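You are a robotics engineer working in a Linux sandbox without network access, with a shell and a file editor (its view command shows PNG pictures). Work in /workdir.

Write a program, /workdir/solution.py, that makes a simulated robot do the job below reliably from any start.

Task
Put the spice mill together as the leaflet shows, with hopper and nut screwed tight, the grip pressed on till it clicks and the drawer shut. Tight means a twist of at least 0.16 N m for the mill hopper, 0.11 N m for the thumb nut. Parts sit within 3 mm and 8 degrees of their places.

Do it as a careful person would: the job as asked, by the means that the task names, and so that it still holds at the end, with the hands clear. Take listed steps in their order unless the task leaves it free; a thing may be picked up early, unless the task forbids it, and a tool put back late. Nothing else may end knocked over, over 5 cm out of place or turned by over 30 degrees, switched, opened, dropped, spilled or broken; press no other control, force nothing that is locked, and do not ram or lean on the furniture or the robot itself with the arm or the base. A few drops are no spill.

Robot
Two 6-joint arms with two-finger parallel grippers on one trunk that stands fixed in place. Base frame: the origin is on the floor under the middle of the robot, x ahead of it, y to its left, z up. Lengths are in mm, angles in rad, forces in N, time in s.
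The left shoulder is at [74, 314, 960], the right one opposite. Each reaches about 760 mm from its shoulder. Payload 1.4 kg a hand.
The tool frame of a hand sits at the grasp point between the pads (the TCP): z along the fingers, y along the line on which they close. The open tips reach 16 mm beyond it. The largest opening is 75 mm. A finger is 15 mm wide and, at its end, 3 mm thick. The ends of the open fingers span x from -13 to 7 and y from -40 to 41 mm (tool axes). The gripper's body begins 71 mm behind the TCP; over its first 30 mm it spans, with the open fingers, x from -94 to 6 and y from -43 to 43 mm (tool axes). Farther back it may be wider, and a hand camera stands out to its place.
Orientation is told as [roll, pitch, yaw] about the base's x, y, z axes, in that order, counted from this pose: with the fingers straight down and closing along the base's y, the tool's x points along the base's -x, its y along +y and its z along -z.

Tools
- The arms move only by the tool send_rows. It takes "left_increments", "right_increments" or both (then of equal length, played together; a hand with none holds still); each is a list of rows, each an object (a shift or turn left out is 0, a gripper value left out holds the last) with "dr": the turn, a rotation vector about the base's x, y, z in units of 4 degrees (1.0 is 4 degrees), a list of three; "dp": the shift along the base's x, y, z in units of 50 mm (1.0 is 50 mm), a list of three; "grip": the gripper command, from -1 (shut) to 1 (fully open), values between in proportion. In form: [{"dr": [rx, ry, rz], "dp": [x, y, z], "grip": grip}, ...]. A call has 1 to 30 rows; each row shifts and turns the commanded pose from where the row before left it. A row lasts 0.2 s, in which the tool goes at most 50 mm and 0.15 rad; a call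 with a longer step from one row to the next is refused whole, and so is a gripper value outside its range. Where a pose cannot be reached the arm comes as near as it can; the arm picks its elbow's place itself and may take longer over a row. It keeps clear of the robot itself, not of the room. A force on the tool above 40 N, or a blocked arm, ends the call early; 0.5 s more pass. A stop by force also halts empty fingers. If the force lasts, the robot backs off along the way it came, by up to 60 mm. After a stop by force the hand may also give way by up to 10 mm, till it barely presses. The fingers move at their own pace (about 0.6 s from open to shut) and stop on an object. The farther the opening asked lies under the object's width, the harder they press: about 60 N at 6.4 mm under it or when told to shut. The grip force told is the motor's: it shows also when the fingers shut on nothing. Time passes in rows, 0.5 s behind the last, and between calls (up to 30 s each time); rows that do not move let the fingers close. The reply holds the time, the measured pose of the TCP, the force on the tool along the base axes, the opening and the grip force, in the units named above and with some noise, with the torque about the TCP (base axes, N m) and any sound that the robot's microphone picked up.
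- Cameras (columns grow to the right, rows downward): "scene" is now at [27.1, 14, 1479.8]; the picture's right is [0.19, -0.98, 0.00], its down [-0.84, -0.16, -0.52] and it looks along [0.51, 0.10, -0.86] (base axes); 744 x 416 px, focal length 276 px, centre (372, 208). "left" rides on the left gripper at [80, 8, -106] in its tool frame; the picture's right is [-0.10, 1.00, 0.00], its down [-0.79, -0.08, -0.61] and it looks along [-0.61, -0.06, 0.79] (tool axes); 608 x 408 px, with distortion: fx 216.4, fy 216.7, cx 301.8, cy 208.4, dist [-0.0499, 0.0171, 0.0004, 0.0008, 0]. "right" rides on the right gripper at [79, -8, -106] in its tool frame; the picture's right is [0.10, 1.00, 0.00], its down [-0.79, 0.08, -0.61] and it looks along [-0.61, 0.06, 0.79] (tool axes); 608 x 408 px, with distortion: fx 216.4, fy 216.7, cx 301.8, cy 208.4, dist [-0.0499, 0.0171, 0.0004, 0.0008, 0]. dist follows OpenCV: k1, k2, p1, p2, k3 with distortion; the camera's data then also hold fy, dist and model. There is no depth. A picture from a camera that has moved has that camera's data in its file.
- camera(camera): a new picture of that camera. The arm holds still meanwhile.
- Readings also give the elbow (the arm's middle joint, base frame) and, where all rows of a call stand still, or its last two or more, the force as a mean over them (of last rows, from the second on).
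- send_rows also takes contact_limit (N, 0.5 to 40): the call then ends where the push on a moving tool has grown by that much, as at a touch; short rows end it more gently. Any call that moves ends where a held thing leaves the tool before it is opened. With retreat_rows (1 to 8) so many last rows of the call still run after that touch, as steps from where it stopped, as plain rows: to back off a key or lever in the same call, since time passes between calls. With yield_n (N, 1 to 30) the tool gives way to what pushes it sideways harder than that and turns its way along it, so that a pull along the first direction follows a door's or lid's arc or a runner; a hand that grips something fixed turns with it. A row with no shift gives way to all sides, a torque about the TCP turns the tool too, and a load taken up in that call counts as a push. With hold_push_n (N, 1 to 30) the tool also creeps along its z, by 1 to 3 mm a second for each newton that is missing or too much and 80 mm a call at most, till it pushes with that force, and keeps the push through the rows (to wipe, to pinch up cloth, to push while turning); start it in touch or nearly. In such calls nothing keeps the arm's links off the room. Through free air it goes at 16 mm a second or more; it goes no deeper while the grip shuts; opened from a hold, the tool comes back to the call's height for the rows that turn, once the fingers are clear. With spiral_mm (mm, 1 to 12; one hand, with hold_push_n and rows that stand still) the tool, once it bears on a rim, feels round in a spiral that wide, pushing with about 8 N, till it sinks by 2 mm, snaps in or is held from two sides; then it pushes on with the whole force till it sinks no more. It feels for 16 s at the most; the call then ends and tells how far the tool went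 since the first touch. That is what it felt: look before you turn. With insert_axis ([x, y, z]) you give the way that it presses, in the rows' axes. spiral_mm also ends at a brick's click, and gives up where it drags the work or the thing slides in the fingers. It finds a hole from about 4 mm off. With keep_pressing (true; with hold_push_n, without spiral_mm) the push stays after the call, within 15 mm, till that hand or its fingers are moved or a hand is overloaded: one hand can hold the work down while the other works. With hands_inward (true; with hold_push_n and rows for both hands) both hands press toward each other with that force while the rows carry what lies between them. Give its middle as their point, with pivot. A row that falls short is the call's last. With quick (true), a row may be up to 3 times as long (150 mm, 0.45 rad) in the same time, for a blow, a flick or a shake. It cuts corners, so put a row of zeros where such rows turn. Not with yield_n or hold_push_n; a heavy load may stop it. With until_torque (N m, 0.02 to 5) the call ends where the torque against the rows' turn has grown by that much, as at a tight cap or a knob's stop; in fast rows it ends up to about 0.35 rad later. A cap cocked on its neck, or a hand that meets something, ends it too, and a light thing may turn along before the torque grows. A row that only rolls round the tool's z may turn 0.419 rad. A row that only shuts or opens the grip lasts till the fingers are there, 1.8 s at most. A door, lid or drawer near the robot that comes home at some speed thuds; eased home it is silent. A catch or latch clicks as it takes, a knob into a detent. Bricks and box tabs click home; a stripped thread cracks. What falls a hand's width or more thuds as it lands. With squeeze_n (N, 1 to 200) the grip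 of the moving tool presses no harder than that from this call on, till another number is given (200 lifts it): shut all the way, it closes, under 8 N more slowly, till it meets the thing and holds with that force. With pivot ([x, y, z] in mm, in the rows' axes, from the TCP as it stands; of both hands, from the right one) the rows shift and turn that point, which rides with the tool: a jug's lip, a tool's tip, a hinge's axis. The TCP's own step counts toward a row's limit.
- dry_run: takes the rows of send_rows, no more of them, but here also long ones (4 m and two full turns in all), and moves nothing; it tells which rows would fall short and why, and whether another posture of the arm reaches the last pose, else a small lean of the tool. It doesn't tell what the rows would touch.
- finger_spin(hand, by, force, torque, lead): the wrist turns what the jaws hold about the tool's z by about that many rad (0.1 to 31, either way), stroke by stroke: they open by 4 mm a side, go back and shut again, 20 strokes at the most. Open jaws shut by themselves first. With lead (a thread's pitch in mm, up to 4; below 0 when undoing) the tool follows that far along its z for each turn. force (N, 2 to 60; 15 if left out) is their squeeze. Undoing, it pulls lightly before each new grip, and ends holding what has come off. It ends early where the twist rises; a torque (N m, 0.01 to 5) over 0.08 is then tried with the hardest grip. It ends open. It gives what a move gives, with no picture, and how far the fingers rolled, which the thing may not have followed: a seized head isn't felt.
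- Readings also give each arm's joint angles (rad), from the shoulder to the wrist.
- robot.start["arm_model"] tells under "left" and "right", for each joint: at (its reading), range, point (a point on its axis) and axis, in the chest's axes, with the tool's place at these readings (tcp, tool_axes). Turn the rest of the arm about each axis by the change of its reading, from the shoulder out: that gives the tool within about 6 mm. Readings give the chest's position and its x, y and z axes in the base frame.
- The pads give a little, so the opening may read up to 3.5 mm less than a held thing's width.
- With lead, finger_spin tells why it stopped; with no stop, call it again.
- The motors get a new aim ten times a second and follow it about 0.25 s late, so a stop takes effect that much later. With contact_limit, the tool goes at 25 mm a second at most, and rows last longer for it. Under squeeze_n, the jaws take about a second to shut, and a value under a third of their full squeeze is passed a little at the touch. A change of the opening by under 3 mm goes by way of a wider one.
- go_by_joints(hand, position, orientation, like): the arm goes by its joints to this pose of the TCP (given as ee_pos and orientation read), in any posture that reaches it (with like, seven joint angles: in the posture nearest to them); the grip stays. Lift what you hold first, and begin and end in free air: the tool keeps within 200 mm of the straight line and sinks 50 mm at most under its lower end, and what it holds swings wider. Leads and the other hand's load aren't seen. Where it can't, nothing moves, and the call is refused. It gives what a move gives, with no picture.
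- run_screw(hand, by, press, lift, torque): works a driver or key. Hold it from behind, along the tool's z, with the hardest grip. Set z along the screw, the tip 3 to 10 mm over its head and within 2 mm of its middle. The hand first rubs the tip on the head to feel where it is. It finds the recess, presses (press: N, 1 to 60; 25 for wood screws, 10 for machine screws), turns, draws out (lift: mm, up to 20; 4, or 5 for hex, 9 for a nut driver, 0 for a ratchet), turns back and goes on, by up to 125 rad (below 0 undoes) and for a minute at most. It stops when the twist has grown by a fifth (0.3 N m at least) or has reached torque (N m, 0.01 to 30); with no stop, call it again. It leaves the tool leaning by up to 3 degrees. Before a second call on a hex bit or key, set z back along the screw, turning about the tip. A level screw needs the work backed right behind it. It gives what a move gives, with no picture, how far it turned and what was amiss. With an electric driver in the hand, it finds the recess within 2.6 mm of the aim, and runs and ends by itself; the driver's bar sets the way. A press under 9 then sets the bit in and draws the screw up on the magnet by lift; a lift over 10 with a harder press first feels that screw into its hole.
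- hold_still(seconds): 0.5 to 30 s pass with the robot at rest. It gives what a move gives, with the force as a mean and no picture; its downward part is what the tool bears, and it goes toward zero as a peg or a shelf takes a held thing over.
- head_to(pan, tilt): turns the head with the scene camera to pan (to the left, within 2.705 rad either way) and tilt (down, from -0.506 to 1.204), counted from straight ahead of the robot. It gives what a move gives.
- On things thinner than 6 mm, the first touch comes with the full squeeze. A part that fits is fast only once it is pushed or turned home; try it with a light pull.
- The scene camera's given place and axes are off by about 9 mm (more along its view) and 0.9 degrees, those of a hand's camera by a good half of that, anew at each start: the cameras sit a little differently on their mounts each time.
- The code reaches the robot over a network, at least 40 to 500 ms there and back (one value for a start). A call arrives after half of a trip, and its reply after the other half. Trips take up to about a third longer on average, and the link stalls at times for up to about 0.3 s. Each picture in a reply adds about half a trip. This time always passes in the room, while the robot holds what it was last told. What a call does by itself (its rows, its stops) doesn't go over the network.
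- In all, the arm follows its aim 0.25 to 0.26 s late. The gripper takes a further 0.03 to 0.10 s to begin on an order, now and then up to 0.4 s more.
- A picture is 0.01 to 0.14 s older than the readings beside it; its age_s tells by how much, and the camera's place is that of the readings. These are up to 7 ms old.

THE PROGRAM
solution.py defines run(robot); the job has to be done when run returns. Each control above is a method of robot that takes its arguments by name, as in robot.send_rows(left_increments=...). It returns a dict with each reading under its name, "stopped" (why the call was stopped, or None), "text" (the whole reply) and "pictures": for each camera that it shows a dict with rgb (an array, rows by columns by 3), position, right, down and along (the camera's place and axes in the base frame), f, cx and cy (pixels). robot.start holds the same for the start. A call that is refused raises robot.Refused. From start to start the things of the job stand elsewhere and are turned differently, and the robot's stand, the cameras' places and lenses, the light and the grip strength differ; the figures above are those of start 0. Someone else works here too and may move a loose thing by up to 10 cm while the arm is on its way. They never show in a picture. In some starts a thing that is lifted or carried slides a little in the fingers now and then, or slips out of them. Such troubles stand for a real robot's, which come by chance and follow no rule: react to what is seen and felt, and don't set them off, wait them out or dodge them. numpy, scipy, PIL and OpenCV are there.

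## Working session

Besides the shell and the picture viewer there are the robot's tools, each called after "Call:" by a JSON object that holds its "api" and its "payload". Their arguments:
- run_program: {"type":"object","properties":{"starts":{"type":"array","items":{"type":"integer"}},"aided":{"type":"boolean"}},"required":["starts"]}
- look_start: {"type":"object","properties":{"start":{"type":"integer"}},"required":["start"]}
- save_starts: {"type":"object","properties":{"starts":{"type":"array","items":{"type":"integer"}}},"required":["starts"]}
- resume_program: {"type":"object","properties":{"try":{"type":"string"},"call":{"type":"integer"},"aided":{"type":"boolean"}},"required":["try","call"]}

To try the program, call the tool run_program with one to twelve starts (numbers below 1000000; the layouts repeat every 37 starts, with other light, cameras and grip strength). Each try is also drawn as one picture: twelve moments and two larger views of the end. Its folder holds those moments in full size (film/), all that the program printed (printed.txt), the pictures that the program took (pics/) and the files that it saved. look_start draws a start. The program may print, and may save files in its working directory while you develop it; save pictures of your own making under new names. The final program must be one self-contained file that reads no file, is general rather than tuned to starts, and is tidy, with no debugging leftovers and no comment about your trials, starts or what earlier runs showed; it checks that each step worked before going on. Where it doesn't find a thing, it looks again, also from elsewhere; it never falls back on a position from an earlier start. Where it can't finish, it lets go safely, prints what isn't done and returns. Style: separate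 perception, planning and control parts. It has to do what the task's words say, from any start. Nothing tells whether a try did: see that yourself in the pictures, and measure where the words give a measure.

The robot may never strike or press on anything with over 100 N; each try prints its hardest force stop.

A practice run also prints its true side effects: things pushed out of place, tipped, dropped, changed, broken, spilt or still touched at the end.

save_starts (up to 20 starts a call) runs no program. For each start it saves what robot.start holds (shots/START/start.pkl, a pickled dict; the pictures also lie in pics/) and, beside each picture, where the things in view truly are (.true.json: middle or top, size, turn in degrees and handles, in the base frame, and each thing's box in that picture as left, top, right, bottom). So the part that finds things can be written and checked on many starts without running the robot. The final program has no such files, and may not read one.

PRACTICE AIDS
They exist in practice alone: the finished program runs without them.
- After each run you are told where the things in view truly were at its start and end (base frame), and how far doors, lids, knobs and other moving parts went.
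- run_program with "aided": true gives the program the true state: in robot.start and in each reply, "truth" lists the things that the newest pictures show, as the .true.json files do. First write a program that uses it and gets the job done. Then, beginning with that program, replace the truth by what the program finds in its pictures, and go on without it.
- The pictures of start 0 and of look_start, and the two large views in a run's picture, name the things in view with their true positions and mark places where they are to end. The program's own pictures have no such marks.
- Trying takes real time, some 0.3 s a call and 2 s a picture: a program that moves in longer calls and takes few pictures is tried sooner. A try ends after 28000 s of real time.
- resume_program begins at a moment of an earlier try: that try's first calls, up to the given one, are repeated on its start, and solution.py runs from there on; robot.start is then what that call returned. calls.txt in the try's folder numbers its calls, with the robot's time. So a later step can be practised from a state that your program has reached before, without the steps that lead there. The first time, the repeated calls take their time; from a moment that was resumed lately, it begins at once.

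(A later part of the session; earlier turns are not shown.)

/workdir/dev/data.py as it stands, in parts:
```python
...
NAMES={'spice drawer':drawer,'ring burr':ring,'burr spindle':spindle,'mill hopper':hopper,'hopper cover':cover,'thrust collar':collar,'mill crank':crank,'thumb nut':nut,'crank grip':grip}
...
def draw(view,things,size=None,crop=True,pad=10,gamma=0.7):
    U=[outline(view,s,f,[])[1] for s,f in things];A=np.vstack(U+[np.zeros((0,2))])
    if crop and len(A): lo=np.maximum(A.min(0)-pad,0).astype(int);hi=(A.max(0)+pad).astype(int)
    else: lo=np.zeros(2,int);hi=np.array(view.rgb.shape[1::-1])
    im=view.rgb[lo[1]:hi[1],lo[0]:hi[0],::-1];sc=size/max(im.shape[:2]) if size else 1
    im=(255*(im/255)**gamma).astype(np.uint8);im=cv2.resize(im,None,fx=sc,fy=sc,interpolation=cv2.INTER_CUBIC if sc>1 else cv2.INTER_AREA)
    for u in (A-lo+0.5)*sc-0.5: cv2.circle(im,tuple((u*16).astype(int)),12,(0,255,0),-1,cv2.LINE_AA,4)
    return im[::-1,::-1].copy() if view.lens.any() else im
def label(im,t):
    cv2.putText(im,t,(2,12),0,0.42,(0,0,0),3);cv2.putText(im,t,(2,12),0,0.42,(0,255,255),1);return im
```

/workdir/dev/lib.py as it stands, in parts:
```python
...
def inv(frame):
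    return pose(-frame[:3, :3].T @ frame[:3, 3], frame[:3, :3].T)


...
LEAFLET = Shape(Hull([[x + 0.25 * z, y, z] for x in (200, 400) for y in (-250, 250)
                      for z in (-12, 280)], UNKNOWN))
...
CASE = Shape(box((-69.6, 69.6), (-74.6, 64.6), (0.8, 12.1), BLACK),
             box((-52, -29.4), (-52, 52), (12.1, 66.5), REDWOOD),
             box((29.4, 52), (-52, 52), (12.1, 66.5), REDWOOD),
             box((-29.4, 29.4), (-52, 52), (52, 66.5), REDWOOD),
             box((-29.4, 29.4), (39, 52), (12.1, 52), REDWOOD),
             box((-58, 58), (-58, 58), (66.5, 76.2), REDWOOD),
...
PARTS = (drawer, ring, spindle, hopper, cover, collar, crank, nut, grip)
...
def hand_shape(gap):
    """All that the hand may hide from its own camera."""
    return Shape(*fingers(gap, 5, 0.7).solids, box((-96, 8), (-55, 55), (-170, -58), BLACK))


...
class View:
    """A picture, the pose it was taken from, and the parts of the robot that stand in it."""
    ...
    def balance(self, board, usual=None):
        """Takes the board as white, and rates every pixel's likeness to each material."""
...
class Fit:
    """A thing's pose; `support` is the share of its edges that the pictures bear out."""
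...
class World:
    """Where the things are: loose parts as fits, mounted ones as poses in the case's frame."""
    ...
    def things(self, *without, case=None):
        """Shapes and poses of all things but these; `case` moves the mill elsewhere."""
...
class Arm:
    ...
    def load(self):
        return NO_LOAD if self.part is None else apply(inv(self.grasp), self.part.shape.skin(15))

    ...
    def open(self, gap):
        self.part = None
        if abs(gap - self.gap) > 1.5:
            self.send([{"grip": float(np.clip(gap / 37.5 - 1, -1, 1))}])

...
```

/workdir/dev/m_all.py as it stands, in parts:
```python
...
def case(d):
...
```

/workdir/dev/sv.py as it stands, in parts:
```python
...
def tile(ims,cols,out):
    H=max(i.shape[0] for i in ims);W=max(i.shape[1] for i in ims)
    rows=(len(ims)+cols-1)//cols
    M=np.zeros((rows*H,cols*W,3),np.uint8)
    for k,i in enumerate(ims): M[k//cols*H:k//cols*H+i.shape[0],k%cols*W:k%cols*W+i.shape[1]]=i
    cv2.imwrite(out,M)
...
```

```bash
cd /workdir; ls runs/026*| head -20; grep -v '^[23]' runs/026*/log.txt | cut -c3-230 | head -150
```

```text
calls.txt
film
film.png
log.txt
pics
printed.txt
solution.py
view_000.pkl
view_001.pkl
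view_002.pkl
view_003.pkl
view_004.pkl
view_005.pkl
view_006.pkl
view_007.pkl
view_008.pkl
view_009.pkl
view_010.pkl
view_011.pkl
view_012.pkl
   6s c3 #0 board 0.84 case 0.79
  90s c33 #10 calibrated max misfit 4.7 mean 1.9 case [477.3  32.6 752. ] err [3.3 1.6 0.4]
 115s c44 #15 find drawer 0.82 (0.80) at [333. -90. 773.] tilt 0 |true err [-3.7 -1.2 -1.1] tilt 0 dyaw -0.3
 115s c44 #15 find hopper 0.79 (0.79) at [420. 319. 778.] tilt 0 |true err [-3.4  3.6  0.9] tilt 0
 115s c44 #15 find cover 0.87 (0.83) at [366. 208. 762.] tilt 0 |true err [-4.4  3.1  0.5] tilt 0
 115s c44 #15 find crank 0.58 (0.80) at [ 537. -211.  766.] tilt 0 |true err [-1.5 -2.1  0.1] tilt 0 dyaw 0.1
 115s c44 #15 find collar 0.82 (0.86) at [318. 319. 757.] tilt 0 |true err [-4.9  4.2  0.3] tilt 0
 115s c44 #15 find thumb nut 0.82 (0.83) at [ 495. -129.  763.] tilt 0 |true err [-1.1 -1.5  0.6] tilt 0
 115s c44 #15 find grip 0.80 (0.69) at [ 405. -275.  772.] tilt 0 |true err [-2.5 -3.5  1.2] tilt 0
 115s c44 #15 find ring burr 0.80 (0.77) at [459. 236. 764.] tilt 0 |true err [-1.3  1.9 -0. ] tilt 0
 115s c45 #16 MOVE drawer right mount hold (0, 28, 26) pitch 15>15 gap 74 cost 3.1 to [325.  22. 763.]
 150s c47 #17 close drawer 0.77 (0.74) at [333. -88. 776.] tilt 0 |true err [-3.   0.2  1.9] tilt 0 dyaw -0.5
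 160s c52 #17 picked gap 56.2 miss [1.9 1.5 1.1]
 167s c57 #18 held 0.71 [1.1 0.1 3.2] [0.3 0.6 0.3]; wide 0.71 [1.1 0.1 3.2] [0.3 0.5 0.3] |true err [-2.6  1.1  3.4] tilt 1 dyaw 0.1 own tilt 0.9
 167s c57 #18 mill 0.82 [1.  1.  1.1] [ 0.03  0.04 -0.04]
 180s c62 #18 drawer short 5.1 of 7 F [-3.8, -2.0, -0.2]
 192s c68 #19 mill 0.66 [-1.2  2.6  3.2] [ 0.13 -0.06  0.43]
 192s c68 #19 drawer out 68.0 score 0.70 [  -1.8 -119.5    8.8]
 202s c72 #19 push short 55.5 F [-11.6, -1.3, 8.4]
 210s c76 #20 mill 0.61 [2.3 1.9 2.7] [ 0.11  0.15 -0.4 ]
 210s c76 #20 drawer out 63.9 score 0.68 [  -7.5 -115.4    7.6]
 221s c80 #20 push short -3.6 F [-1.5, 0.5, 2.2]
 228s c84 #21 mill 0.76 [-0.5  1.2  2.2] [0.01 0.05 0.43]
 228s c84 #21 drawer out 2.4 score 0.67 [  0.2 -53.9  12.5]
 239s c89 #21 push short 1.4 F [-4.7, -2.0, 0.4]
 245s c93 #22 mill 0.76 [0.3 0.7 2.5] [0.03 0.09 0.34]
 245s c93 #22 drawer out 2.8 score 0.68 [  0.1 -54.3  12.6]
 258s c100 #22 push short 1.5 F [-7.1, -1.0, 1.1]
 267s c106 #23 mill 0.77 [0.  1.1 2.1] [0.04 0.04 0.29]
 267s c106 #23 drawer out 2.9 score 0.69 [  0.1 -54.4  12.6]
 276s c110 #23 push short 2.8 F [-3.5, 0.4, 0.5]
 281s c114 #24 mill 0.76 [0.6 1.1 2.3] [0.04 0.1  0.3 ]
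 281s c114 #24 drawer out 3.1 score 0.68 [  0.1 -54.6  12.6]
 290s c118 #24 push short 2.8 F [-3.9, -0.6, -0.1]
 296s c122 #25 mill 0.77 [0.6 0.9 2.4] [0.03 0.08 0.26]
 296s c122 #25 drawer out 3.3 score 0.69 [  0.1 -54.8  12.6]
 307s c128 #25 push short 2.2 F [-4.7, -0.7, 0.0]
 313s c132 #26 mill 0.75 [0.4 1.1 2.2] [0.07 0.1  0.3 ]
 313s c132 #26 drawer out 3.0 score 0.68 [  0.1 -54.5  12.6]
 327s c139 #26 push short -15.2 F [-3.5, -1.8, 2.4]
 336s c145 #27 mill 0.76 [-0.1  1.   2.2] [0.01 0.07 0.45]
 336s c145 #27 drawer out 1.5 score 0.68 [  0.4 -53.   11.3]
 345s c148 #28 MOVE ring burr left mount hold (0, 0, 20) pitch 30>30 gap 60 cost 0.5 to [477.  33. 828.]
 352s c151 #29 close ring burr 0.75 (0.83) at [460. 235. 764.] tilt 0 |true err [-0.8  0.3 -0.2] tilt 0
 363s c158 #29 picked gap 41.0 miss [-1.6  1.6 -1.1]
 371s c163 #30 held 0.74 [-0.4  0.8  1. ] [ 0.3 -0.2  0.1]; wide 0.74 [-0.7  0.8  1.2] [ 0.5 -0.2  2.8] |true err [-0.1 -1.9  2.7] tilt 1 own tilt 0.3
 371s c163 #30 mill 0.70 [-1.4 -0.8  2.2] [ 0.03 -0.06 -0.08]
 376s c166 #30   lower [0 0]: 1.9 F [0.2, 0.5, 3.5]
 376s c166 #30 lowered to 1.9
 380s c169 #31 mill 0.70 [-1.  -0.1  2.2] [-0.01  0.01  0.07]
 380s c169 #31 VERIFY ring burr 0.56 off [0.1 0.5 0.4] tilt 0.4 |true foot 76.0 (seat 76.3) tilt 0
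 386s c171 #32 MOVE spindle left mount hold (0, 0, 70) pitch 30>30 gap 28 cost 0.1 to [477.  33. 820.]
 395s c175 #33 close spindle 0.50 (0.77) at [517. 194. 814.] tilt 1 |true err [-0.   1.1  0.4] tilt 0
 407s c183 #33 picked gap 8.6 miss [ 1.  -0.6  1.1]
 416s c189 #34 held 0.52 [0.8 1.3 3.7] [ 0.3 -1.  -0.1]; wide 0.53 [2.  1.2 3.8] [ 0.5  1.  -0.8] |true err [ 0.3 -0.6  2.6] tilt 1 own tilt 1.2
 416s c189 #34 mill 0.77 [-0.6  0.4  2.7] [0.03 0.02 0.01]
 427s c195 #34   lower [0 0]: -0.5 F [-1.7, 0.8, 5.1]
 427s c195 #34 lowered to -0.5
 430s c198 #35 mill 0.75 [-0.6  0.8  2.3] [0.01 0.07 0.04]
 430s c198 #35 VERIFY spindle 0.39 off [ 8.9 14.1 10.3] tilt 4.9 |true foot 68.0 (seat 68.3) tilt 0
 438s c201 #36 MOVE hopper left mount hold (0, 0, 38) pitch 45>45 gap 75 cost 2.3 to [477.  33. 829.]
 445s c204 #37 close hopper 0.76 (0.70) at [422. 317. 778.] tilt 0 |true err [-1.6  1.8  1.1] tilt 0
 461s c214 #37 picked gap 56.9 miss [-1.1  0.3 -1. ]
 469s c219 #38 held 0.86 [-0.6  0.8  0.4] [ 0.5  0.5 -0. ]; wide 0.88 [ 1.1  0.7 -1.5] [ 0.8  4.7 -0.3] |true err [-0.5 -0.2  4.1] tilt 1 own tilt 0.9
 469s c219 #38 mill 0.79 [ 0.3 -0.5  2.2] [-0.06  0.03  0.12]
 484s c228 #38   lower [0 0]: 5.6 F [-4.4, 2.3, 5.1]
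 484s c228 #38 lowered to 5.6
 484s c228 #38 strokes -1.47 1.40
 499s c234 #38 STOP stopped in row 3 (left hand): the torque grew by the amount asked; the commanded pose is now the measured one heard None
 499s c234 #38   stroke 0.24 h 9.8 M -0.03 stopped in row 3 (left hand): the torque grew by the amount asked; the commanded pose is now the measured one
 586s c301 #38 STOP stopped in row 2 (left hand): the torque grew by the amount asked; the commanded pose is now the measured one heard None
 586s c301 #38   stroke 0.69 h 9.2 M -0.01 stopped in row 2 (left hand): the torque grew by the amount asked; the commanded pose is now the measured one
 679s c370 #38 STOP stopped in row 19 (left hand): the torque grew by the amount asked; the commanded pose is now the measured one heard None
 679s c370 #38   stroke 1.46 h 9.9 M -0.08 stopped in row 19 (left hand): the torque grew by the amount asked; the commanded pose is now the measured one
 732s c400 #38 STOP stopped in row 9 (left hand): the torque grew by the amount asked; the commanded pose is now the measured one heard None
 732s c400 #38   stroke 2.15 h 4.6 M 0.01 stopped in row 9 (left hand): the torque grew by the amount asked; the commanded pose is now the measured one
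 736s c403 #38   twist 0.82 easy 0.06
 741s c407 #39 mill 0.33 [-0.8 -0.6  1.6] [ 0.03 -0.03 -0.42]
 745s c409 #40 find hopper 0.19 (0.33) at [503. 192. 783.] tilt 97 |true err [ 25.4 159.  -70.9] tilt 0
 748s c411 #41 find hopper 0.18 (0.33) at [503. 192. 783.] tilt 97 |true err [ 25.4 159.  -70.9] tilt 0
 752s c413 #42 find hopper 0.18 (0.30) at [506. 184. 783.] tilt 87 |true err [ 29.  151.4 -70.7] tilt 0
 757s c415 #43 find hopper 0.11 (0.61) at [604. -86. 776.] tilt 29 |true err [ 127.1 -118.7  -78.1] tilt 0
 766s c418 #44 find hopper 0.20 (0.32) at [490. 175. 782.] tilt 88 |true err [ 12.4 142.4 -72.4] tilt 0
 770s c420 #45 find hopper 0.69 (0.74) at [ 508. -259.  773.] tilt 18 |true err [  31.1 -291.8  -81.4] tilt 0
 778s c422 #46 GONE hopper
 785s c425 #47 find hopper 0.36 (0.46) at [ 484. -463.  770.] tilt 88 |true err [   6.5 -496.2  -84.2] tilt 0
 788s c427 #48 find hopper 0.77 (0.84) at [495. 389. 771.] tilt 13 |true err [ 17.3 356.4 -82.7] tilt 0
 788s c427 #48 MOVE hopper left mount hold (0, 0, 38) pitch 32>45 gap 75 cost 2.2 to [477.  33. 829.]
 799s c430 #49 close hopper 0.00 (0.17) at [491. 384. 773.] tilt 30 |true err [ 13.6 351.4 -80.7] tilt 0
 804s c433 #50 find hopper 0.16 (0.20) at [510. 197. 781.] tilt 91 |true err [ 32.2 164.6 -72.7] tilt 0
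 807s c435 #51 find hopper 0.16 (0.20) at [510. 197. 781.] tilt 91 |true err [ 32.2 164.6 -72.7] tilt 0
 811s c437 #52 find hopper 0.20 (0.33) at [473. 196. 784.] tilt 99 |true err [ -4.4 163.4 -69.8] tilt 0
 815s c439 #53 find hopper 0.19 (0.33) at [473. 196. 784.] tilt 99 |true err [ -4.4 163.4 -69.8] tilt 0
 820s c441 #54 find hopper 0.19 (0.34) at [490. 174. 781.] tilt 88 |true err [ 12.3 141.7 -72.8] tilt 0
 825s c443 #55 find hopper 0.68 (0.70) at [ 504. -251.  774.] tilt 23 |true err [  26.6 -283.9  -80. ] tilt 0
 832s c445 #56 GONE hopper
 838s c447 #57 find hopper 0.39 (0.57) at [ 472. -463.  770.] tilt 91 |true err [  -5.5 -495.8  -84.5] tilt 0
 841s c449 #58 find hopper 0.77 (0.84) at [501. 394. 771.] tilt 13 |true err [ 24. 361. -83.] tilt 0
 841s c449 #58 MOVE hopper left mount hold (0, 0, 38) pitch 32>45 gap 75 cost 2.2 to [477.  33. 829.]
 852s c452 #59 close hopper 0.00 (0.09) at [502. 391. 773.] tilt 20 |true err [ 24.3 358.8 -80.8] tilt 0
 856s c455 #60 find hopper 0.15 (0.18) at [492. 234. 782.] tilt 93 |true err [ 14.8 200.9 -72.2] tilt 0
 860s c457 #61 find hopper 0.15 (0.18) at [492. 234. 782.] tilt 93 |true err [ 14.8 200.9 -72.2] tilt 0
 864s c459 #62 find hopper 0.17 (0.27) at [471. 195. 783.] tilt 96 |true err [ -6.2 162.5 -70.5] tilt 0
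 869s c461 #63 find hopper 0.69 (0.81) at [ 580. -307.  769.] tilt 89 |true err [ 103.2 -339.5  -85. ] tilt 0
 874s c463 #64 GONE hopper
 880s c465 #65 find hopper 0.34 (0.40) at [ 519. -474.  770.] tilt 89 |true err [  41.2 -506.8  -84.2] tilt 0
 884s c467 #66 find hopper 0.70 (0.78) at [514. 494. 769.] tilt 91 |true err [ 36.7 461.7 -84.8] tilt 0
 884s c467 #66 MOVE hopper left ASIDE hold (0, 0, 38) pitch 29>120 gap 75 cost 6.9 to [413. 294. 781.]
 894s c470 #67 close hopper 0.00 (0.07) at [517. 495. 770.] tilt 92 |true err [ 39.5 461.9 -84. ] tilt 0
 897s c472 #68 find hopper NONE
 900s c474 #69 find hopper NONE
 904s c476 #70 find hopper 0.14 (0.16) at [480. 215. 776.] tilt 0 |true err [  3.  182.  -77.9] tilt 0
 909s c478 #71 find hopper 0.71 (0.87) at [ 579. -300.  769.] tilt 90 |true err [ 101.4 -333.   -85.3] tilt 0
 914s c480 #72 GONE hopper
 921s c482 #73 find hopper 0.35 (0.42) at [ 518. -473.  769.] tilt 94 |true err [  40.7 -506.2  -85.1] tilt 0
 924s c484 #74 find hopper 0.69 (0.75) at [518. 508. 769.] tilt 91 |true err [ 40.6 475.  -84.7] tilt 0
 924s c484 #74 MOVE hopper left ASIDE hold (0, 0, 38) pitch 29>120 gap 75 cost 7.0 to [413. 294. 781.]
 936s c487 #75 close hopper 0.00 (0.07) at [520. 505. 769.] tilt 89 |true err [ 42.6 472.  -84.5] tilt 0
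 939s c489 #76 find hopper NONE
 942s c491 #77 find hopper NONE
 946s c493 #78 find hopper 0.18 (0.29) at [472. 196. 783.] tilt 84 |true err [ -5.6 163.4 -70.8] tilt 0
 950s c495 #79 find hopper 0.73 (0.87) at [ 577. -298.  769.] tilt 89 |true err [  99.8 -330.6  -85.3] tilt 0
 956s c497 #80 GONE hopper
 962s c499 #81 find hopper 0.34 (0.38) at [ 517. -474.  768.] tilt 92 |true err [  40.  -506.3  -85.8] tilt 0
 966s c501 #82 find hopper 0.68 (0.71) at [518. 504. 769.] tilt 91 |true err [ 40.6 470.8 -84.7] tilt 0
 966s c501 #82 MOVE hopper left ASIDE hold (0, 0, 38) pitch 29>120 gap 75 cost 7.0 to [413. 294. 781.]
 976s c504 #83 close hopper 0.00 (0.07) at [522. 501. 770.] tilt 90 |true err [ 44.4 468.3 -84.1] tilt 0
 979s c506 #84 find hopper NONE
 983s c508 #85 find hopper NONE
 987s c510 #86 find hopper 0.20 (0.33) at [472. 196. 784.] tilt 82 |true err [ -5.3 163.3 -70. ] tilt 0
 992s c512 #87 find hopper 0.72 (0.81) at [ 584. -305.  770.] tilt 13 |true err [ 107.  -337.9  -84.3] tilt 0
 996s c514 #88 GONE hopper
1002s c516 #89 find hopper NONE
1005s c518 #90 find hopper 0.75 (0.71) at [558. 774. 765.] tilt 0 |true err [ 80.6 740.8 -89.4] tilt 0
1005s c518 #90 MOVE collar left ASIDE hold (0, 0, 8) pitch 30>30 gap 47 cost 3.3 to [335. 312. 752.]
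1019s c523 #91 close collar 0.86 (0.83) at [321. 316. 758.] tilt 0 |true err [8.1 8.2 0.9] tilt 0
1035s c534 #91 picked gap 27.7 miss [0.2 0.2 1.5]
1038s c537 #92 held 0.77 [0.2 0.9 0.8] [0.1 0.9 0. ]; wide 0.78 [ 1.7  1.  -0. ] [0.1 0.7 0.1] |true err [8.3 6.2 1.9] tilt 1 own tilt 1.4
1054s c546 #93 GONE hopper
1060s c549 #94 find hopper NONE
1063s c551 #95 find hopper NONE
1068s c553 #96 find hopper 0.19 (0.32) at [472. 195. 783.] tilt 83 |true err [ -5.  162.6 -70.7] tilt 0
1072s c555 #97 find hopper 0.65 (0.81) at [ 586. -322.  769.] tilt 89 |true err [ 108.9 -354.6  -84.6] tilt 0
1072s c555 #97 MOVE hopper right ASIDE hold (0, 0, 38) pitch 31>120 gap 75 cost 6.6 to [ 359. -220.  781.]
1084s c559 #98 close hopper 0.00 (0.11) at [ 587. -321.  769.] tilt 89 |true err [ 109.2 -353.5  -85.2] tilt 0
1088s c561 #99 find hopper 0.34 (0.40) at [ 525. -473.  771.] tilt 93 |true err [  47.4 -505.3  -83.5] tilt 0
1091s c563 #100 find hopper 0.34 (0.40) at [ 525. -473.  771.] tilt 93 |true err [  47.4 -505.3  -83.5] tilt 0
1096s c565 #101 find hopper 0.54 (0.70) at [198. 304. 771.] tilt 14 |true err [-279.   271.4  -83.1] tilt 0
1102s c567 #102 find hopper 0.54 (0.70) at [198. 304. 771.] tilt 14 |true err [-279.   271.4  -83.1] tilt 0
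1106s c569 #103 find hopper 0.72 (0.69) at [464. 567. 766.] tilt 0 |true err [-13.7 534.2 -87.8] tilt 0
```

```bash
cd /workdir; ls -l --time-style=full-iso runs/026*/view_0[0-6]?.pkl | awk '{print $7,$9}' | cut -c1-8,19- | sed 's/runs.*view_//' | paste - - - - - ; ls runs/026*/view_* | wc -l; tail -3 runs/026*/log.txt; ls -l --time-style=full-iso runs/026*/ | grep -v view_ ; head -30 runs/026*/calls.txt | cut -c1-200
```

```text
01:04:39 000.pkl	01:04:50 001.pkl	01:04:59 002.pkl	01:05:07 003.pkl	01:05:16 004.pkl
01:05:26 005.pkl	01:05:40 006.pkl	01:05:48 007.pkl	01:05:57 008.pkl	01:06:07 009.pkl
01:06:15 010.pkl	01:06:30 011.pkl	01:06:35 012.pkl	01:06:45 013.pkl	01:06:50 014.pkl
01:06:56 015.pkl	01:07:49 016.pkl	01:07:58 017.pkl	01:08:29 018.pkl	01:09:24 019.pkl
01:10:00 020.pkl	01:10:32 021.pkl	01:10:59 022.pkl	01:11:32 023.pkl	01:11:52 024.pkl
01:12:14 025.pkl	01:12:39 026.pkl	01:13:11 027.pkl	01:13:24 028.pkl	01:13:34 029.pkl
01:14:09 030.pkl	01:14:27 031.pkl	01:14:36 032.pkl	01:14:48 033.pkl	01:15:27 034.pkl
01:15:56 035.pkl	01:16:07 036.pkl	01:16:17 037.pkl	01:16:58 038.pkl	01:31:27 039.pkl
01:31:33 040.pkl	01:31:38 041.pkl	01:31:44 042.pkl	01:31:51 043.pkl	01:32:02 044.pkl
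01:32:09 045.pkl	01:32:19 046.pkl	01:32:28 047.pkl	01:32:33 048.pkl	01:32:47 049.pkl
01:32:53 050.pkl	01:32:59 051.pkl	01:33:04 052.pkl	01:33:10 053.pkl	01:33:18 054.pkl
01:33:25 055.pkl	01:33:36 056.pkl	01:33:43 057.pkl	01:33:48 058.pkl	01:34:01 059.pkl
01:34:07 060.pkl	01:34:11 061.pkl	01:34:16 062.pkl	01:34:22 063.pkl	01:34:28 064.pkl
01:34:35 065.pkl	01:34:39 066.pkl	01:34:49 067.pkl	01:34:53 068.pkl	01:34:57 069.pkl
352
1 3982s c2198 #350 picked gap 28.8 miss [0.3 0.9 1.6]
1 3986s c2201 #351 held 0.78 [0.  0.5 0.5] [0.1 0.9 0. ]; wide 0.79 [ 1.2  0.6 -0.1] [ 0.1  0.6 -0. ] |true err [8.5 6.1 1. ] tilt 2 own tilt 2.2
1 4001s c2209 #351 END cpu 340
total 274856
-rw-r--r-- 1 agent agent   50299 1970-01-01 00:00:00.000000000 +0000 calls.txt
drwxr-xr-x 2 agent agent    4096 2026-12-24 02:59:41.084143381 +0000 film
-rw-r--r-- 1 agent agent 1194107 1970-01-01 00:00:00.000000000 +0000 film.png
-rw-r--r-- 1 agent agent   71875 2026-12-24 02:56:04.313294022 +0000 log.txt
drwxr-xr-x 2 agent agent   24576 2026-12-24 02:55:36.928397421 +0000 pics
-rw-r--r-- 1 agent agent     512 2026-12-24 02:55:58.998366593 +0000 printed.txt
-rw-r--r-- 1 agent agent  114607 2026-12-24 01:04:28.256453828 +0000 solution.py
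1 1.3 s send_rows
2 6.3 s send_rows
3 6.8 s camera
4 14.2 s send_rows
5 14.7 s camera
6 16.9 s send_rows
7 21.1 s send_rows
8 21.6 s camera
9 23.8 s send_rows
10 26.7 s send_rows
11 27.3 s camera
12 29.4 s send_rows
13 35.0 s send_rows
14 35.4 s camera
15 37.9 s send_rows
16 42.8 s send_rows
17 43.2 s camera
18 50.9 s send_rows
19 56.0 s send_rows
20 56.4 s camera
21 58.7 s send_rows
22 62.3 s send_rows
23 62.8 s camera
24 65.2 s send_rows
25 70.4 s send_rows
26 70.9 s camera
27 73.2 s send_rows
28 78.0 s send_rows
29 78.5 s camera
30 81.0 s send_rows
```

```bash
cd /workdir; ls -ld --time-style=full-iso runs/* | awk '{print $6,$7,$9}' | cut -c1-19,30- | tail -50; cat dev/data.py dev/sv.py
```

```text
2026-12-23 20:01:54 runs/002_start1
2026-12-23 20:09:37 runs/004_start0
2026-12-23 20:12:48 runs/005_start0
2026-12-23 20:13:26 runs/006_start9
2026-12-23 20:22:20 runs/007_start31
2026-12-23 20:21:49 runs/007_start32
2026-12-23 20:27:31 runs/008_start31
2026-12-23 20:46:25 runs/009_start13
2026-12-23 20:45:44 runs/009_start3
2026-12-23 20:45:45 runs/009_start34
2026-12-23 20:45:44 runs/009_start9
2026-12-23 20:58:44 runs/010_start13
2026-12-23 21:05:56 runs/011_start13
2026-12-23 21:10:07 runs/012_start13
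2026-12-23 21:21:12 runs/013_start13
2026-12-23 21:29:59 runs/014_start13
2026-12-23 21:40:23 runs/015_start13
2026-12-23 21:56:02 runs/016_start13
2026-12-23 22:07:27 runs/017_start13
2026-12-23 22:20:43 runs/018_start13
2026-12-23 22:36:38 runs/019_start13
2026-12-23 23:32:17 runs/020_start13
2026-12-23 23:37:14 runs/021_start13
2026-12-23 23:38:57 runs/022_start13
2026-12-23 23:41:00 runs/023_start13
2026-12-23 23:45:02 runs/024_start13
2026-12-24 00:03:46 runs/025_start37
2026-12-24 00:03:29 runs/025_start39
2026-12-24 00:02:18 runs/025_start43
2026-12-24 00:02:18 runs/025_start44
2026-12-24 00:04:32 runs/025_start46
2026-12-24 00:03:44 runs/025_start47
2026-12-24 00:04:51 runs/025_start48
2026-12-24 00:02:17 runs/025_start51
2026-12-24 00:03:43 runs/025_start54
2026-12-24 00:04:39 runs/025_start60
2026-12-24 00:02:21 runs/025_start62
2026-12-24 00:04:34 runs/025_start68
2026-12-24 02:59:41 runs/026_start13
from lib import *
import pickle,glob,os,time
from sv import load,tile
np.set_printoptions(precision=2,suppress=True,linewidth=170)
RUNS=sorted(os.path.basename(p) for p in glob.glob('/workdir/runs/025_start*'))
NAMES={'spice drawer':drawer,'ring burr':ring,'burr spindle':spindle,'mill hopper':hopper,'hopper cover':cover,'thrust collar':collar,'mill crank':crank,'thumb nut':nut,'crank grip':grip}
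def snaps(run): return [load(run,i) for i in range(len(glob.glob(f'/workdir/runs/{run}/snap_*.pkl')))]
def draw(view,things,size=None,crop=True,pad=10,gamma=0.7):
    U=[outline(view,s,f,[])[1] for s,f in things];A=np.vstack(U+[np.zeros((0,2))])
    if crop and len(A): lo=np.maximum(A.min(0)-pad,0).astype(int);hi=(A.max(0)+pad).astype(int)
    else: lo=np.zeros(2,int);hi=np.array(view.rgb.shape[1::-1])
    im=view.rgb[lo[1]:hi[1],lo[0]:hi[0],::-1];sc=size/max(im.shape[:2]) if size else 1
    im=(255*(im/255)**gamma).astype(np.uint8);im=cv2.resize(im,None,fx=sc,fy=sc,interpolation=cv2.INTER_CUBIC if sc>1 else cv2.INTER_AREA)
    for u in (A-lo+0.5)*sc-0.5: cv2.circle(im,tuple((u*16).astype(int)),12,(0,255,0),-1,cv2.LINE_AA,4)
    return im[::-1,::-1].copy() if view.lens.any() else im
def label(im,t):
    cv2.putText(im,t,(2,12),0,0.42,(0,0,0),3);cv2.putText(im,t,(2,12),0,0.42,(0,255,255),1);return im
import sys,pickle,cv2,numpy as np
# sv.py out cols scale crop(run:idx[,idx]) ; crop = full | N (half size, centred on the tagged thing) | x,y,w,h
def load(run,i): return pickle.load(open(f'/workdir/runs/{run}/snap_{i:03d}.pkl','rb'))
def proj(p,X):
    C=np.array([p['right'],p['down'],p['along']]);x=C@(np.array(X)-p['position']);u=x[:2]/x[2]
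    if 'dist' in p: r=u@u;u=u*(1+p['dist'][0]*r+p['dist'][1]*r*r)
    return u*p['f']+[p['cx'],p['cy']]
def tile(ims,cols,out):
    H=max(i.shape[0] for i in ims);W=max(i.shape[1] for i in ims)
    rows=(len(ims)+cols-1)//cols
    M=np.zeros((rows*H,cols*W,3),np.uint8)
    for k,i in enumerate(ims): M[k//cols*H:k//cols*H+i.shape[0],k%cols*W:k%cols*W+i.shape[1]]=i
    cv2.imwrite(out,M)
if __name__=='__main__':
    out,cols,sc,crop=sys.argv[1],int(sys.argv[2]),float(sys.argv[3]),sys.argv[4]
    ims=[]
    for a in sys.argv[5:]:
        run,idx=a.split(':')
        L=[]
        for t in idx.split(','):
            L+=list(range(int(t.split('-')[0]),int(t.split('-')[-1])+1))
        for i in L:
            d=load(run,i);im=d['pic']['rgb'][:,:,::-1]
            if ',' in crop:
                x,y,w,h=map(int,crop.split(','));im=im[y:y+h,x:x+w]
            elif crop!='full':
                n=int(crop);tag=d['tag'] if d['tag']!='case' else 'spice mill case'
                u=proj(d['pic'],d['truth'][tag]['centre']).astype(int)
                u=np.clip(u,n,np.array(im.shape[1::-1])-n);im=im[u[1]-n:u[1]+n,u[0]-n:u[0]+n]
            if d['cam']!='scene': im=im[::-1,::-1]
            im=(255*(im/255.)**0.8).astype(np.uint8)
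            im=cv2.resize(im,None,fx=sc,fy=sc,interpolation=cv2.INTER_CUBIC if sc>1 else cv2.INTER_AREA)
            cv2.putText(im,f'{i} {d["tag"]}',(4,14),0,0.5,(0,255,255),1);ims.append(im)
    tile(ims,cols,out)
```

```bash
cd /workdir; for d in runs/025_* runs/009_*; do f=$(ls $d/snap_* | head -1); l=$(ls $d/snap_* | tail -1); echo $d $(date -r $f +%T) $(date -r $l +%T) $(ls $d/snap_* | wc -l) $(tail -1 $d/calls.txt); done; nproc; free -m
```

```text
runs/025_start37 23:59:04 00:03:19 20 53 115.4 s send_rows
runs/025_start39 23:59:02 00:03:02 20 53 104.6 s send_rows
runs/025_start43 23:58:03 00:01:47 20 53 103.9 s send_rows
runs/025_start44 23:58:00 00:01:47 20 53 102.5 s send_rows
runs/025_start46 00:00:32 00:04:08 20 53 102.8 s send_rows
runs/025_start47 23:59:11 00:03:20 20 53 118.1 s send_rows
runs/025_start48 00:00:29 00:04:29 20 53 120.3 s send_rows
runs/025_start51 23:58:00 00:01:46 20 53 99.6 s send_rows
runs/025_start54 23:59:09 00:03:16 20 53 114.3 s send_rows
runs/025_start60 00:00:23 00:04:16 20 53 113.3 s send_rows
runs/025_start62 23:58:00 00:01:46 20 53 99.8 s send_rows
runs/025_start68 00:00:35 00:04:10 20 53 103.7 s send_rows
runs/009_start13 20:41:32 20:46:01 53 111 210.8 s send_rows
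runs/009_start3 20:41:33 20:45:17 53 112 173.6 s send_rows
runs/009_start34 20:41:33 20:45:21 53 111 169.7 s send_rows
runs/009_start9 20:41:34 20:45:19 53 111 170.2 s send_rows
2
               total        used        free      shared  buff/cache   available
Mem:            3987         292        3769          13          97        3694
Swap:              0           0           0
```

View /workdir/runs/026_start13/film.png

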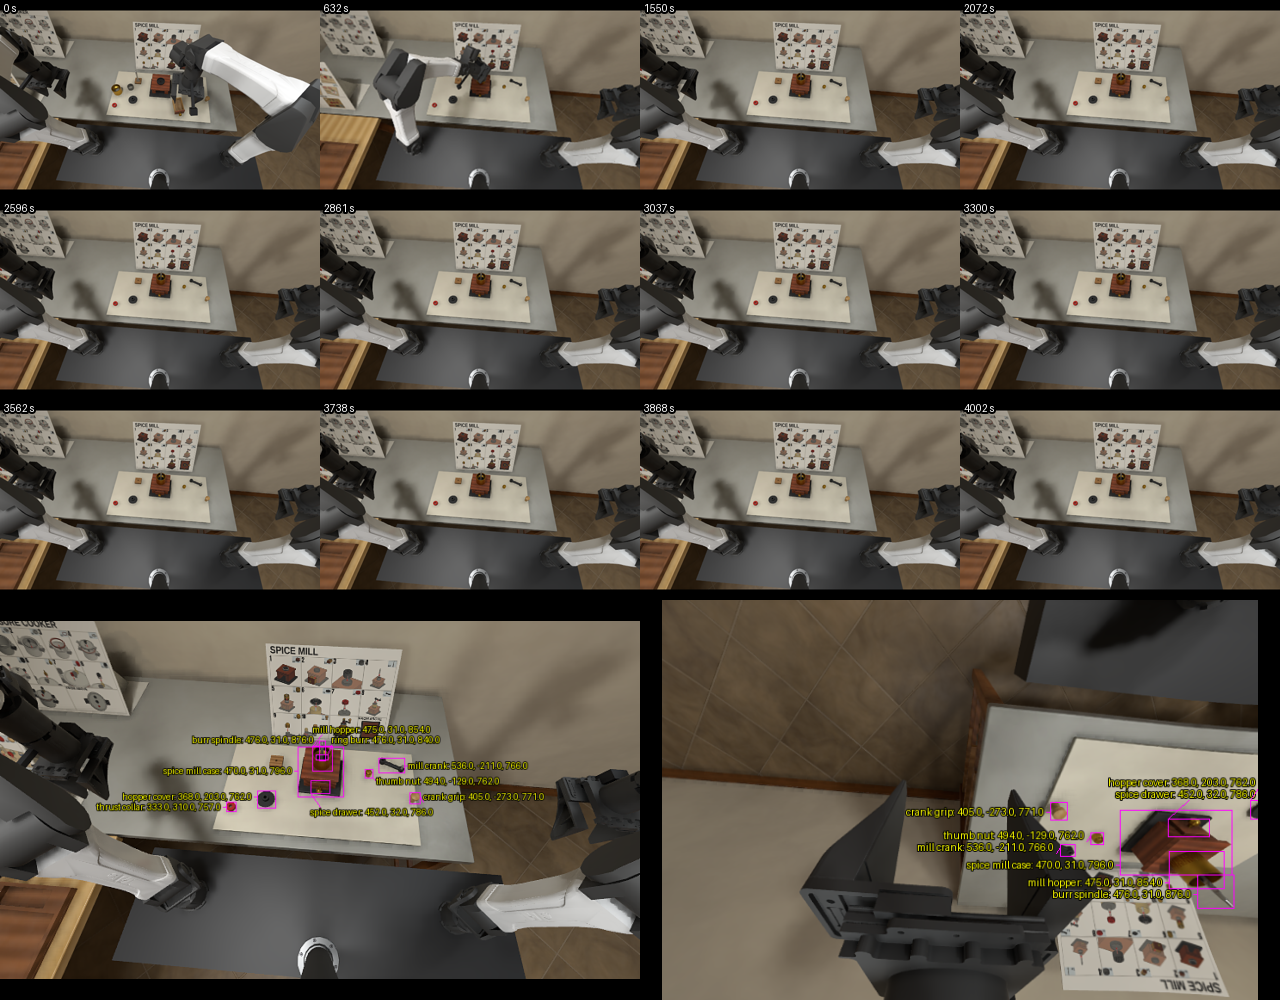

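```bash
cd /workdir; cat > dev/rp.py <<'EOF'
"""offline replay of view_NNN.pkl"""
from lib import *
import lib,pickle,glob,os,time
from sv import tile
from data import draw,label,NAMES
np.set_printoptions(precision=2,suppress=True,linewidth=170)
BY={p.name:p for p in PARTS}
def rundir(run): return glob.glob(f'/workdir/runs/{run}*')[0] if '_' not in run else f'/workdir/runs/{run}'
def get(run,i):
    d=pickle.load(open(f'{rundir(run)}/view_{i:03d}.pkl','rb'))
    v=View(d['pic']);v.frame=d['frame'];v.balls=d['balls']
    if d['cam']!='scene': v.own_hand=[(hand_shape(round(d['gap'])),inv(d['arms'][d['cam']]['mount']))]
    W=World();W.board,W.case,W.table,W.crank_turn=d['board'],d['case'],d['table'],d['turn']
    W.loose={BY[n]:Fit(f[0],floor=f[1],play=f[2]) for n,f in d['loose'].items()};W.mounted={BY[n]:f for n,f in d['mounted'].items()}
    v.balance(W.board,d['white'])
    return v,W,d
def held(d):
    return [(BY[a['part']].shape,a['pose']@inv(a['grasp'])) for a in d['arms'].values() if a['part']]
if __name__=='__main__':
    import sys
    # rp.py out cols size mode run:idx,...   mode: full | mill | raw
    out,cols,size,mode=sys.argv[1],int(sys.argv[2]),int(sys.argv[3]),sys.argv[4];ims=[]
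    for a in sys.argv[5:]:
        run,idx=a.split(':')
        for t in idx.split(','):
            for i in range(int(t.split('-')[0]),int(t.split('-')[-1])+1):
                v,W,d=get(run,i)
                th=[t for t in W.things() if t[0] is not LEAFLET]+held(d)
                if mode=='raw': im=draw(v,[],size,False)
                elif mode=='full': im=draw(v,th,size,False)
                elif mode=='mill': im=draw(v,[(CASE,W.case)]+[(p.shape,W.case@f) for p,f in W.mounted.items()]+held(d),size)
                elif mode=='held': im=draw(v,held(d),size,pad=25)
                else: im=draw(v,[(BY[mode].shape,W.loose[BY[mode]].frame)],size,pad=30)
                ims.append(label(im,f'{run} {i} {d["cam"]}'))
    tile(ims,cols,out)
EOF
cd dev; python3 rp.py ../v/a.png 3 500 full 026:18,19,20,21,26,27,39,45,48
```

```text
(no output)
```

View /workdir/v/a.png

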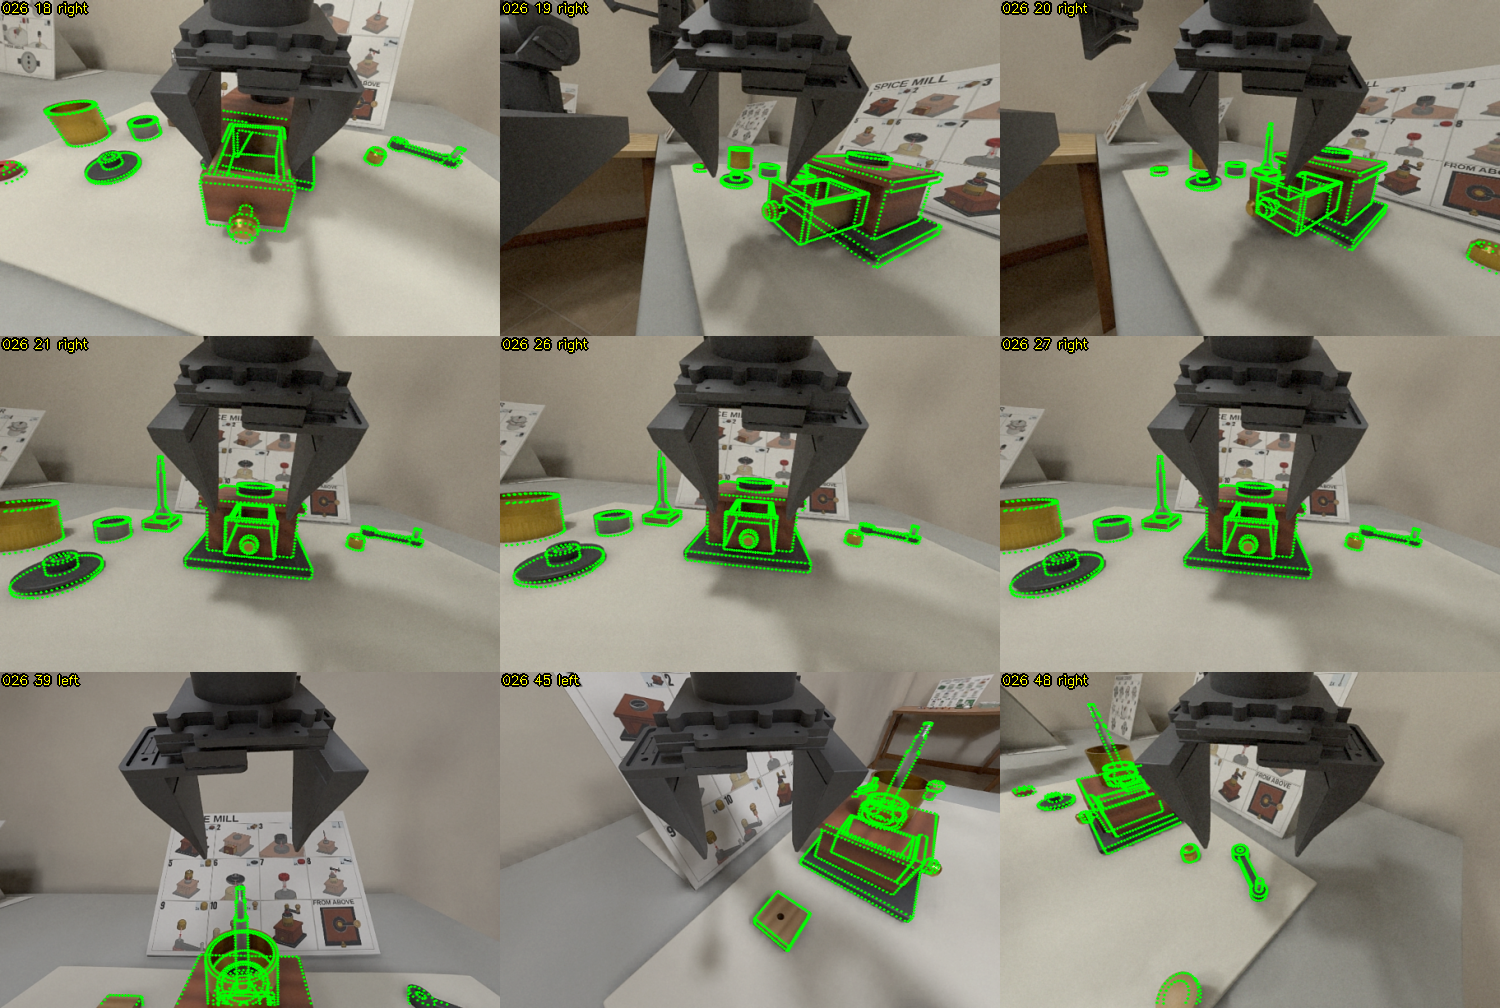

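```bash
cd /workdir; awk '/strokes/{f=1} f{print} /twist 0.82/{exit}' runs/026*/log.txt | cut -c3-120 | awk '{printf "%s | ", $0; if (NR%3==0) print ""}' | sed 's/#38//g; s/tighten/t/g' | head -70; sed -n 226,240p runs/026*/calls.txt
```

```text
 484s c228  strokes -1.47 1.40 |  487s c229    stroke 0.23 h 4.9 M 0.03  |  487s c229    twist 0.03 easy 0.03 | 
 499s c234  STOP stopped in row 3 (left hand): the torque grew by the amount asked; the commanded pose is now the m |  499s c234    stroke 0.24 h 9.8 M -0.03 stopped in row 3 (left hand): the torque grew by the amount asked; the comm |  500s c235    t 0.05 lag -0.2 | 
 501s c236    t 0.00 lag 0.2 |  502s c237    t 0.00 lag -0.1 |  503s c238    t 0.04 lag -0.3 | 
 505s c239    t 0.06 lag 0.0 |  506s c240    t 0.03 lag 0.2 |  507s c241    t 0.07 lag 0.2 | 
 508s c242    t -0.02 lag 0.2 |  510s c243    t 0.00 lag 0.1 |  511s c244    t 0.02 lag 0.4 | 
 512s c245    t 0.09 lag 0.7 |  513s c246    t 0.04 lag 0.6 |  514s c247    t 0.07 lag 0.8 | 
 516s c248    t 0.01 lag 1.0 |  517s c249    t 0.07 lag 0.7 |  518s c250    t 0.00 lag 0.8 | 
 519s c251    t 0.03 lag 0.4 |  521s c252    t 0.01 lag 0.8 |  522s c253    t 0.08 lag 0.9 | 
 523s c254    t 0.05 lag 0.9 |  524s c255    t 0.07 lag 1.1 |  526s c256    t 0.01 lag 0.7 | 
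 527s c257    t 0.04 lag 1.2 |  528s c258    t 0.09 lag 1.2 |  529s c259    t 0.06 lag 1.0 | 
 530s c260    t 0.00 lag 0.8 |  532s c261    t 0.07 lag 1.0 |  533s c262    t 0.02 lag 1.0 | 
 534s c263    t 0.06 lag 1.1 |  535s c264    t 0.06 lag 0.9 |  536s c265    t 0.02 lag 0.6 | 
 538s c266    t 0.04 lag 0.6 |  539s c267    t 0.04 lag 0.6 |  540s c268    t 0.11 lag 1.1 | 
 541s c269    t 0.05 lag 1.0 |  542s c270    t 0.04 lag 1.0 |  544s c271    t 0.08 lag 1.0 | 
 545s c272    t 0.04 lag 0.6 |  546s c273    t 0.08 lag 0.8 |  547s c274    t 0.10 lag 0.9 | 
 548s c275    t 0.02 lag 0.5 |  550s c276    t 0.09 lag 0.5 |  551s c277    t 0.08 lag 0.1 | 
 552s c278    t 0.02 lag 0.2 |  554s c279    t 0.05 lag 0.7 |  555s c280    t 0.06 lag 0.5 | 
 556s c281    t 0.00 lag 0.8 |  557s c282    t 0.04 lag 0.1 |  558s c283    t 0.08 lag 0.2 | 
 560s c284    t 0.02 lag 0.1 |  561s c285    t 0.09 lag 0.3 |  562s c286    t 0.06 lag 0.2 | 
 563s c287    t 0.05 lag 0.1 |  565s c288    t 0.06 lag -0.1 |  566s c289    t 0.02 lag -0.4 | 
 567s c290    t 0.10 lag 0.1 |  568s c291    t 0.08 lag -0.2 |  570s c292    t 0.02 lag -0.0 | 
 571s c293    t 0.04 lag -0.3 |  572s c294    t 0.07 lag 0.1 |  573s c295    t 0.06 lag -0.1 | 
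 575s c296    t 0.03 lag -0.1 |  575s c296    twist 0.03 easy 0.03 |  586s c301  STOP stopped in row 2 (left hand): the torque grew by the amount asked; the commanded pose is now the m | 
 586s c301    stroke 0.69 h 9.2 M -0.01 stopped in row 2 (left hand): the torque grew by the amount asked; the comm |  587s c302    t 0.07 lag -0.4 |  589s c303    t 0.04 lag -0.3 | 
 590s c304    t 0.04 lag -0.4 |  591s c305    t 0.06 lag -0.3 |  592s c306    t -0.01 lag -0.1 | 
 594s c307    t -0.04 lag 0.3 |  595s c308    t 0.10 lag 0.1 |  596s c309    t 0.05 lag 0.5 | 
 597s c310    t 0.08 lag 0.1 |  598s c311    t -0.01 lag 0.3 |  600s c312    t -0.01 lag 0.2 | 
 601s c313    t -0.04 lag 0.3 |  602s c314    t 0.00 lag 0.2 |  603s c315    t 0.02 lag 0.4 | 
 604s c316    t 0.04 lag 0.5 |  606s c317    t 0.01 lag 0.2 |  607s c318    t 0.00 lag 0.4 | 
 608s c319    t 0.03 lag 0.6 |  609s c320    t 0.06 lag 0.7 |  610s c321    t 0.03 lag 1.1 | 
 612s c322    t 0.10 lag 0.8 |  613s c323    t 0.07 lag 0.4 |  614s c324    t 0.06 lag 1.2 | 
 615s c325    t 0.03 lag 0.8 |  616s c326    t 0.06 lag 0.9 |  618s c327    t 0.06 lag 0.6 | 
 619s c328    t 0.04 lag 0.7 |  620s c329    t 0.01 lag 0.6 |  621s c330    t 0.00 lag 0.3 | 
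 622s c331    t 0.04 lag 0.5 |  624s c332    t 0.08 lag 0.7 |  625s c333    t 0.04 lag 0.4 | 
 626s c334    t 0.11 lag 0.5 |  627s c335    t 0.01 lag 0.2 |  629s c336    t 0.03 lag 0.4 | 
 630s c337    t 0.02 lag 0.1 |  631s c338    t 0.03 lag 0.1 |  632s c339    t 0.10 lag 0.1 | 
 633s c340    t 0.06 lag -0.0 |  634s c341    t -0.05 lag -0.3 |  636s c342    t 0.08 lag 0.3 | 
 637s c343    t 0.05 lag 0.0 |  638s c344    t -0.02 lag 0.2 |  640s c345    t 0.07 lag -0.2 | 
 641s c346    t -0.02 lag 0.0 |  642s c347    t 0.07 lag -0.3 |  643s c348    t 0.02 lag 0.1 | 
 644s c349    t 0.04 lag -0.3 |  646s c350    t 0.03 lag -0.4 |  647s c351    t -0.02 lag 0.1 | 
 648s c352    t 0.03 lag 0.3 |  649s c353    t 0.11 lag -0.2 |  650s c354    t 0.05 lag -0.1 | 
 652s c355    t 0.03 lag -0.6 |  653s c356    t -0.04 lag -0.0 |  654s c357    t -0.01 lag 0.1 | 
 656s c358    t -0.01 lag -0.1 |  657s c359    t 0.00 lag -0.3 |  658s c360    t 0.05 lag -0.8 | 
 659s c361    t 0.02 lag -0.5 |  660s c362    t 0.03 lag -0.3 |  662s c363    t 0.07 lag -0.1 | 
 663s c364    t 0.02 lag -0.3 |  664s c365    t 0.08 lag -1.0 |  664s c365    twist 0.08 easy 0.03 | 
 679s c370  STOP stopped in row 19 (left hand): the torque grew by the amount asked; the commanded pose is now the  |  679s c370    stroke 1.46 h 9.9 M -0.08 stopped in row 19 (left hand): the torque grew by the amount asked; the com |  681s c371    t 0.02 lag 0.7 | 
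 682s c372    t 0.03 lag -0.3 |  683s c373    t 0.06 lag 0.3 |  684s c374    t 0.04 lag 0.1 | 
 686s c375    t 0.04 lag 0.1 |  687s c376    t 0.01 lag 0.2 |  688s c377    t -0.03 lag 0.3 | 
 689s c378    t 0.08 lag 0.2 |  690s c379    t 0.03 lag 0.1 |  692s c380    t 0.03 lag 0.1 | 
 693s c381    t 0.02 lag 0.6 |  694s c382    t 0.07 lag 0.2 |  695s c383    t -0.02 lag 0.5 | 
 696s c384    t -0.02 lag 0.4 |  698s c385    t 0.03 lag 0.2 |  699s c386    t -0.05 lag 0.6 | 
 700s c387    t -0.02 lag 0.5 |  702s c388    t 0.02 lag 0.8 |  703s c389    t 0.00 lag 0.5 | 
 704s c390    t 0.06 lag 0.4 |  704s c390    twist 0.06 easy 0.03 |  720s c395    stroke 2.05 h 5.2 M 0.06  | 
 720s c395    twist 0.06 easy 0.06 |  732s c400  STOP stopped in row 9 (left hand): the torque grew by the amount asked; the commanded pose is now the m |  732s c400    stroke 2.15 h 4.6 M 0.01 stopped in row 9 (left hand): the torque grew by the amount asked; the comma | 
 734s c401    t 0.27 lag 1.7 |  735s c402    t 0.30 lag 1.8 |  736s c403    t 0.82 lag 2.4 | 
 736s c403    twist 0.82 easy 0.06 | 226 480.4 s send_rows
227 482.0 s send_rows
228 483.8 s send_rows
229 487.4 s send_rows
230 488.6 s send_rows
231 490.0 s send_rows
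232 495.4 s send_rows
233 497.0 s send_rows
234 498.6 s send_rows
235 499.8 s send_rows
236 501.1 s send_rows
237 502.2 s send_rows
238 503.4 s send_rows
239 504.7 s send_rows
240 505.9 s send_rows
```

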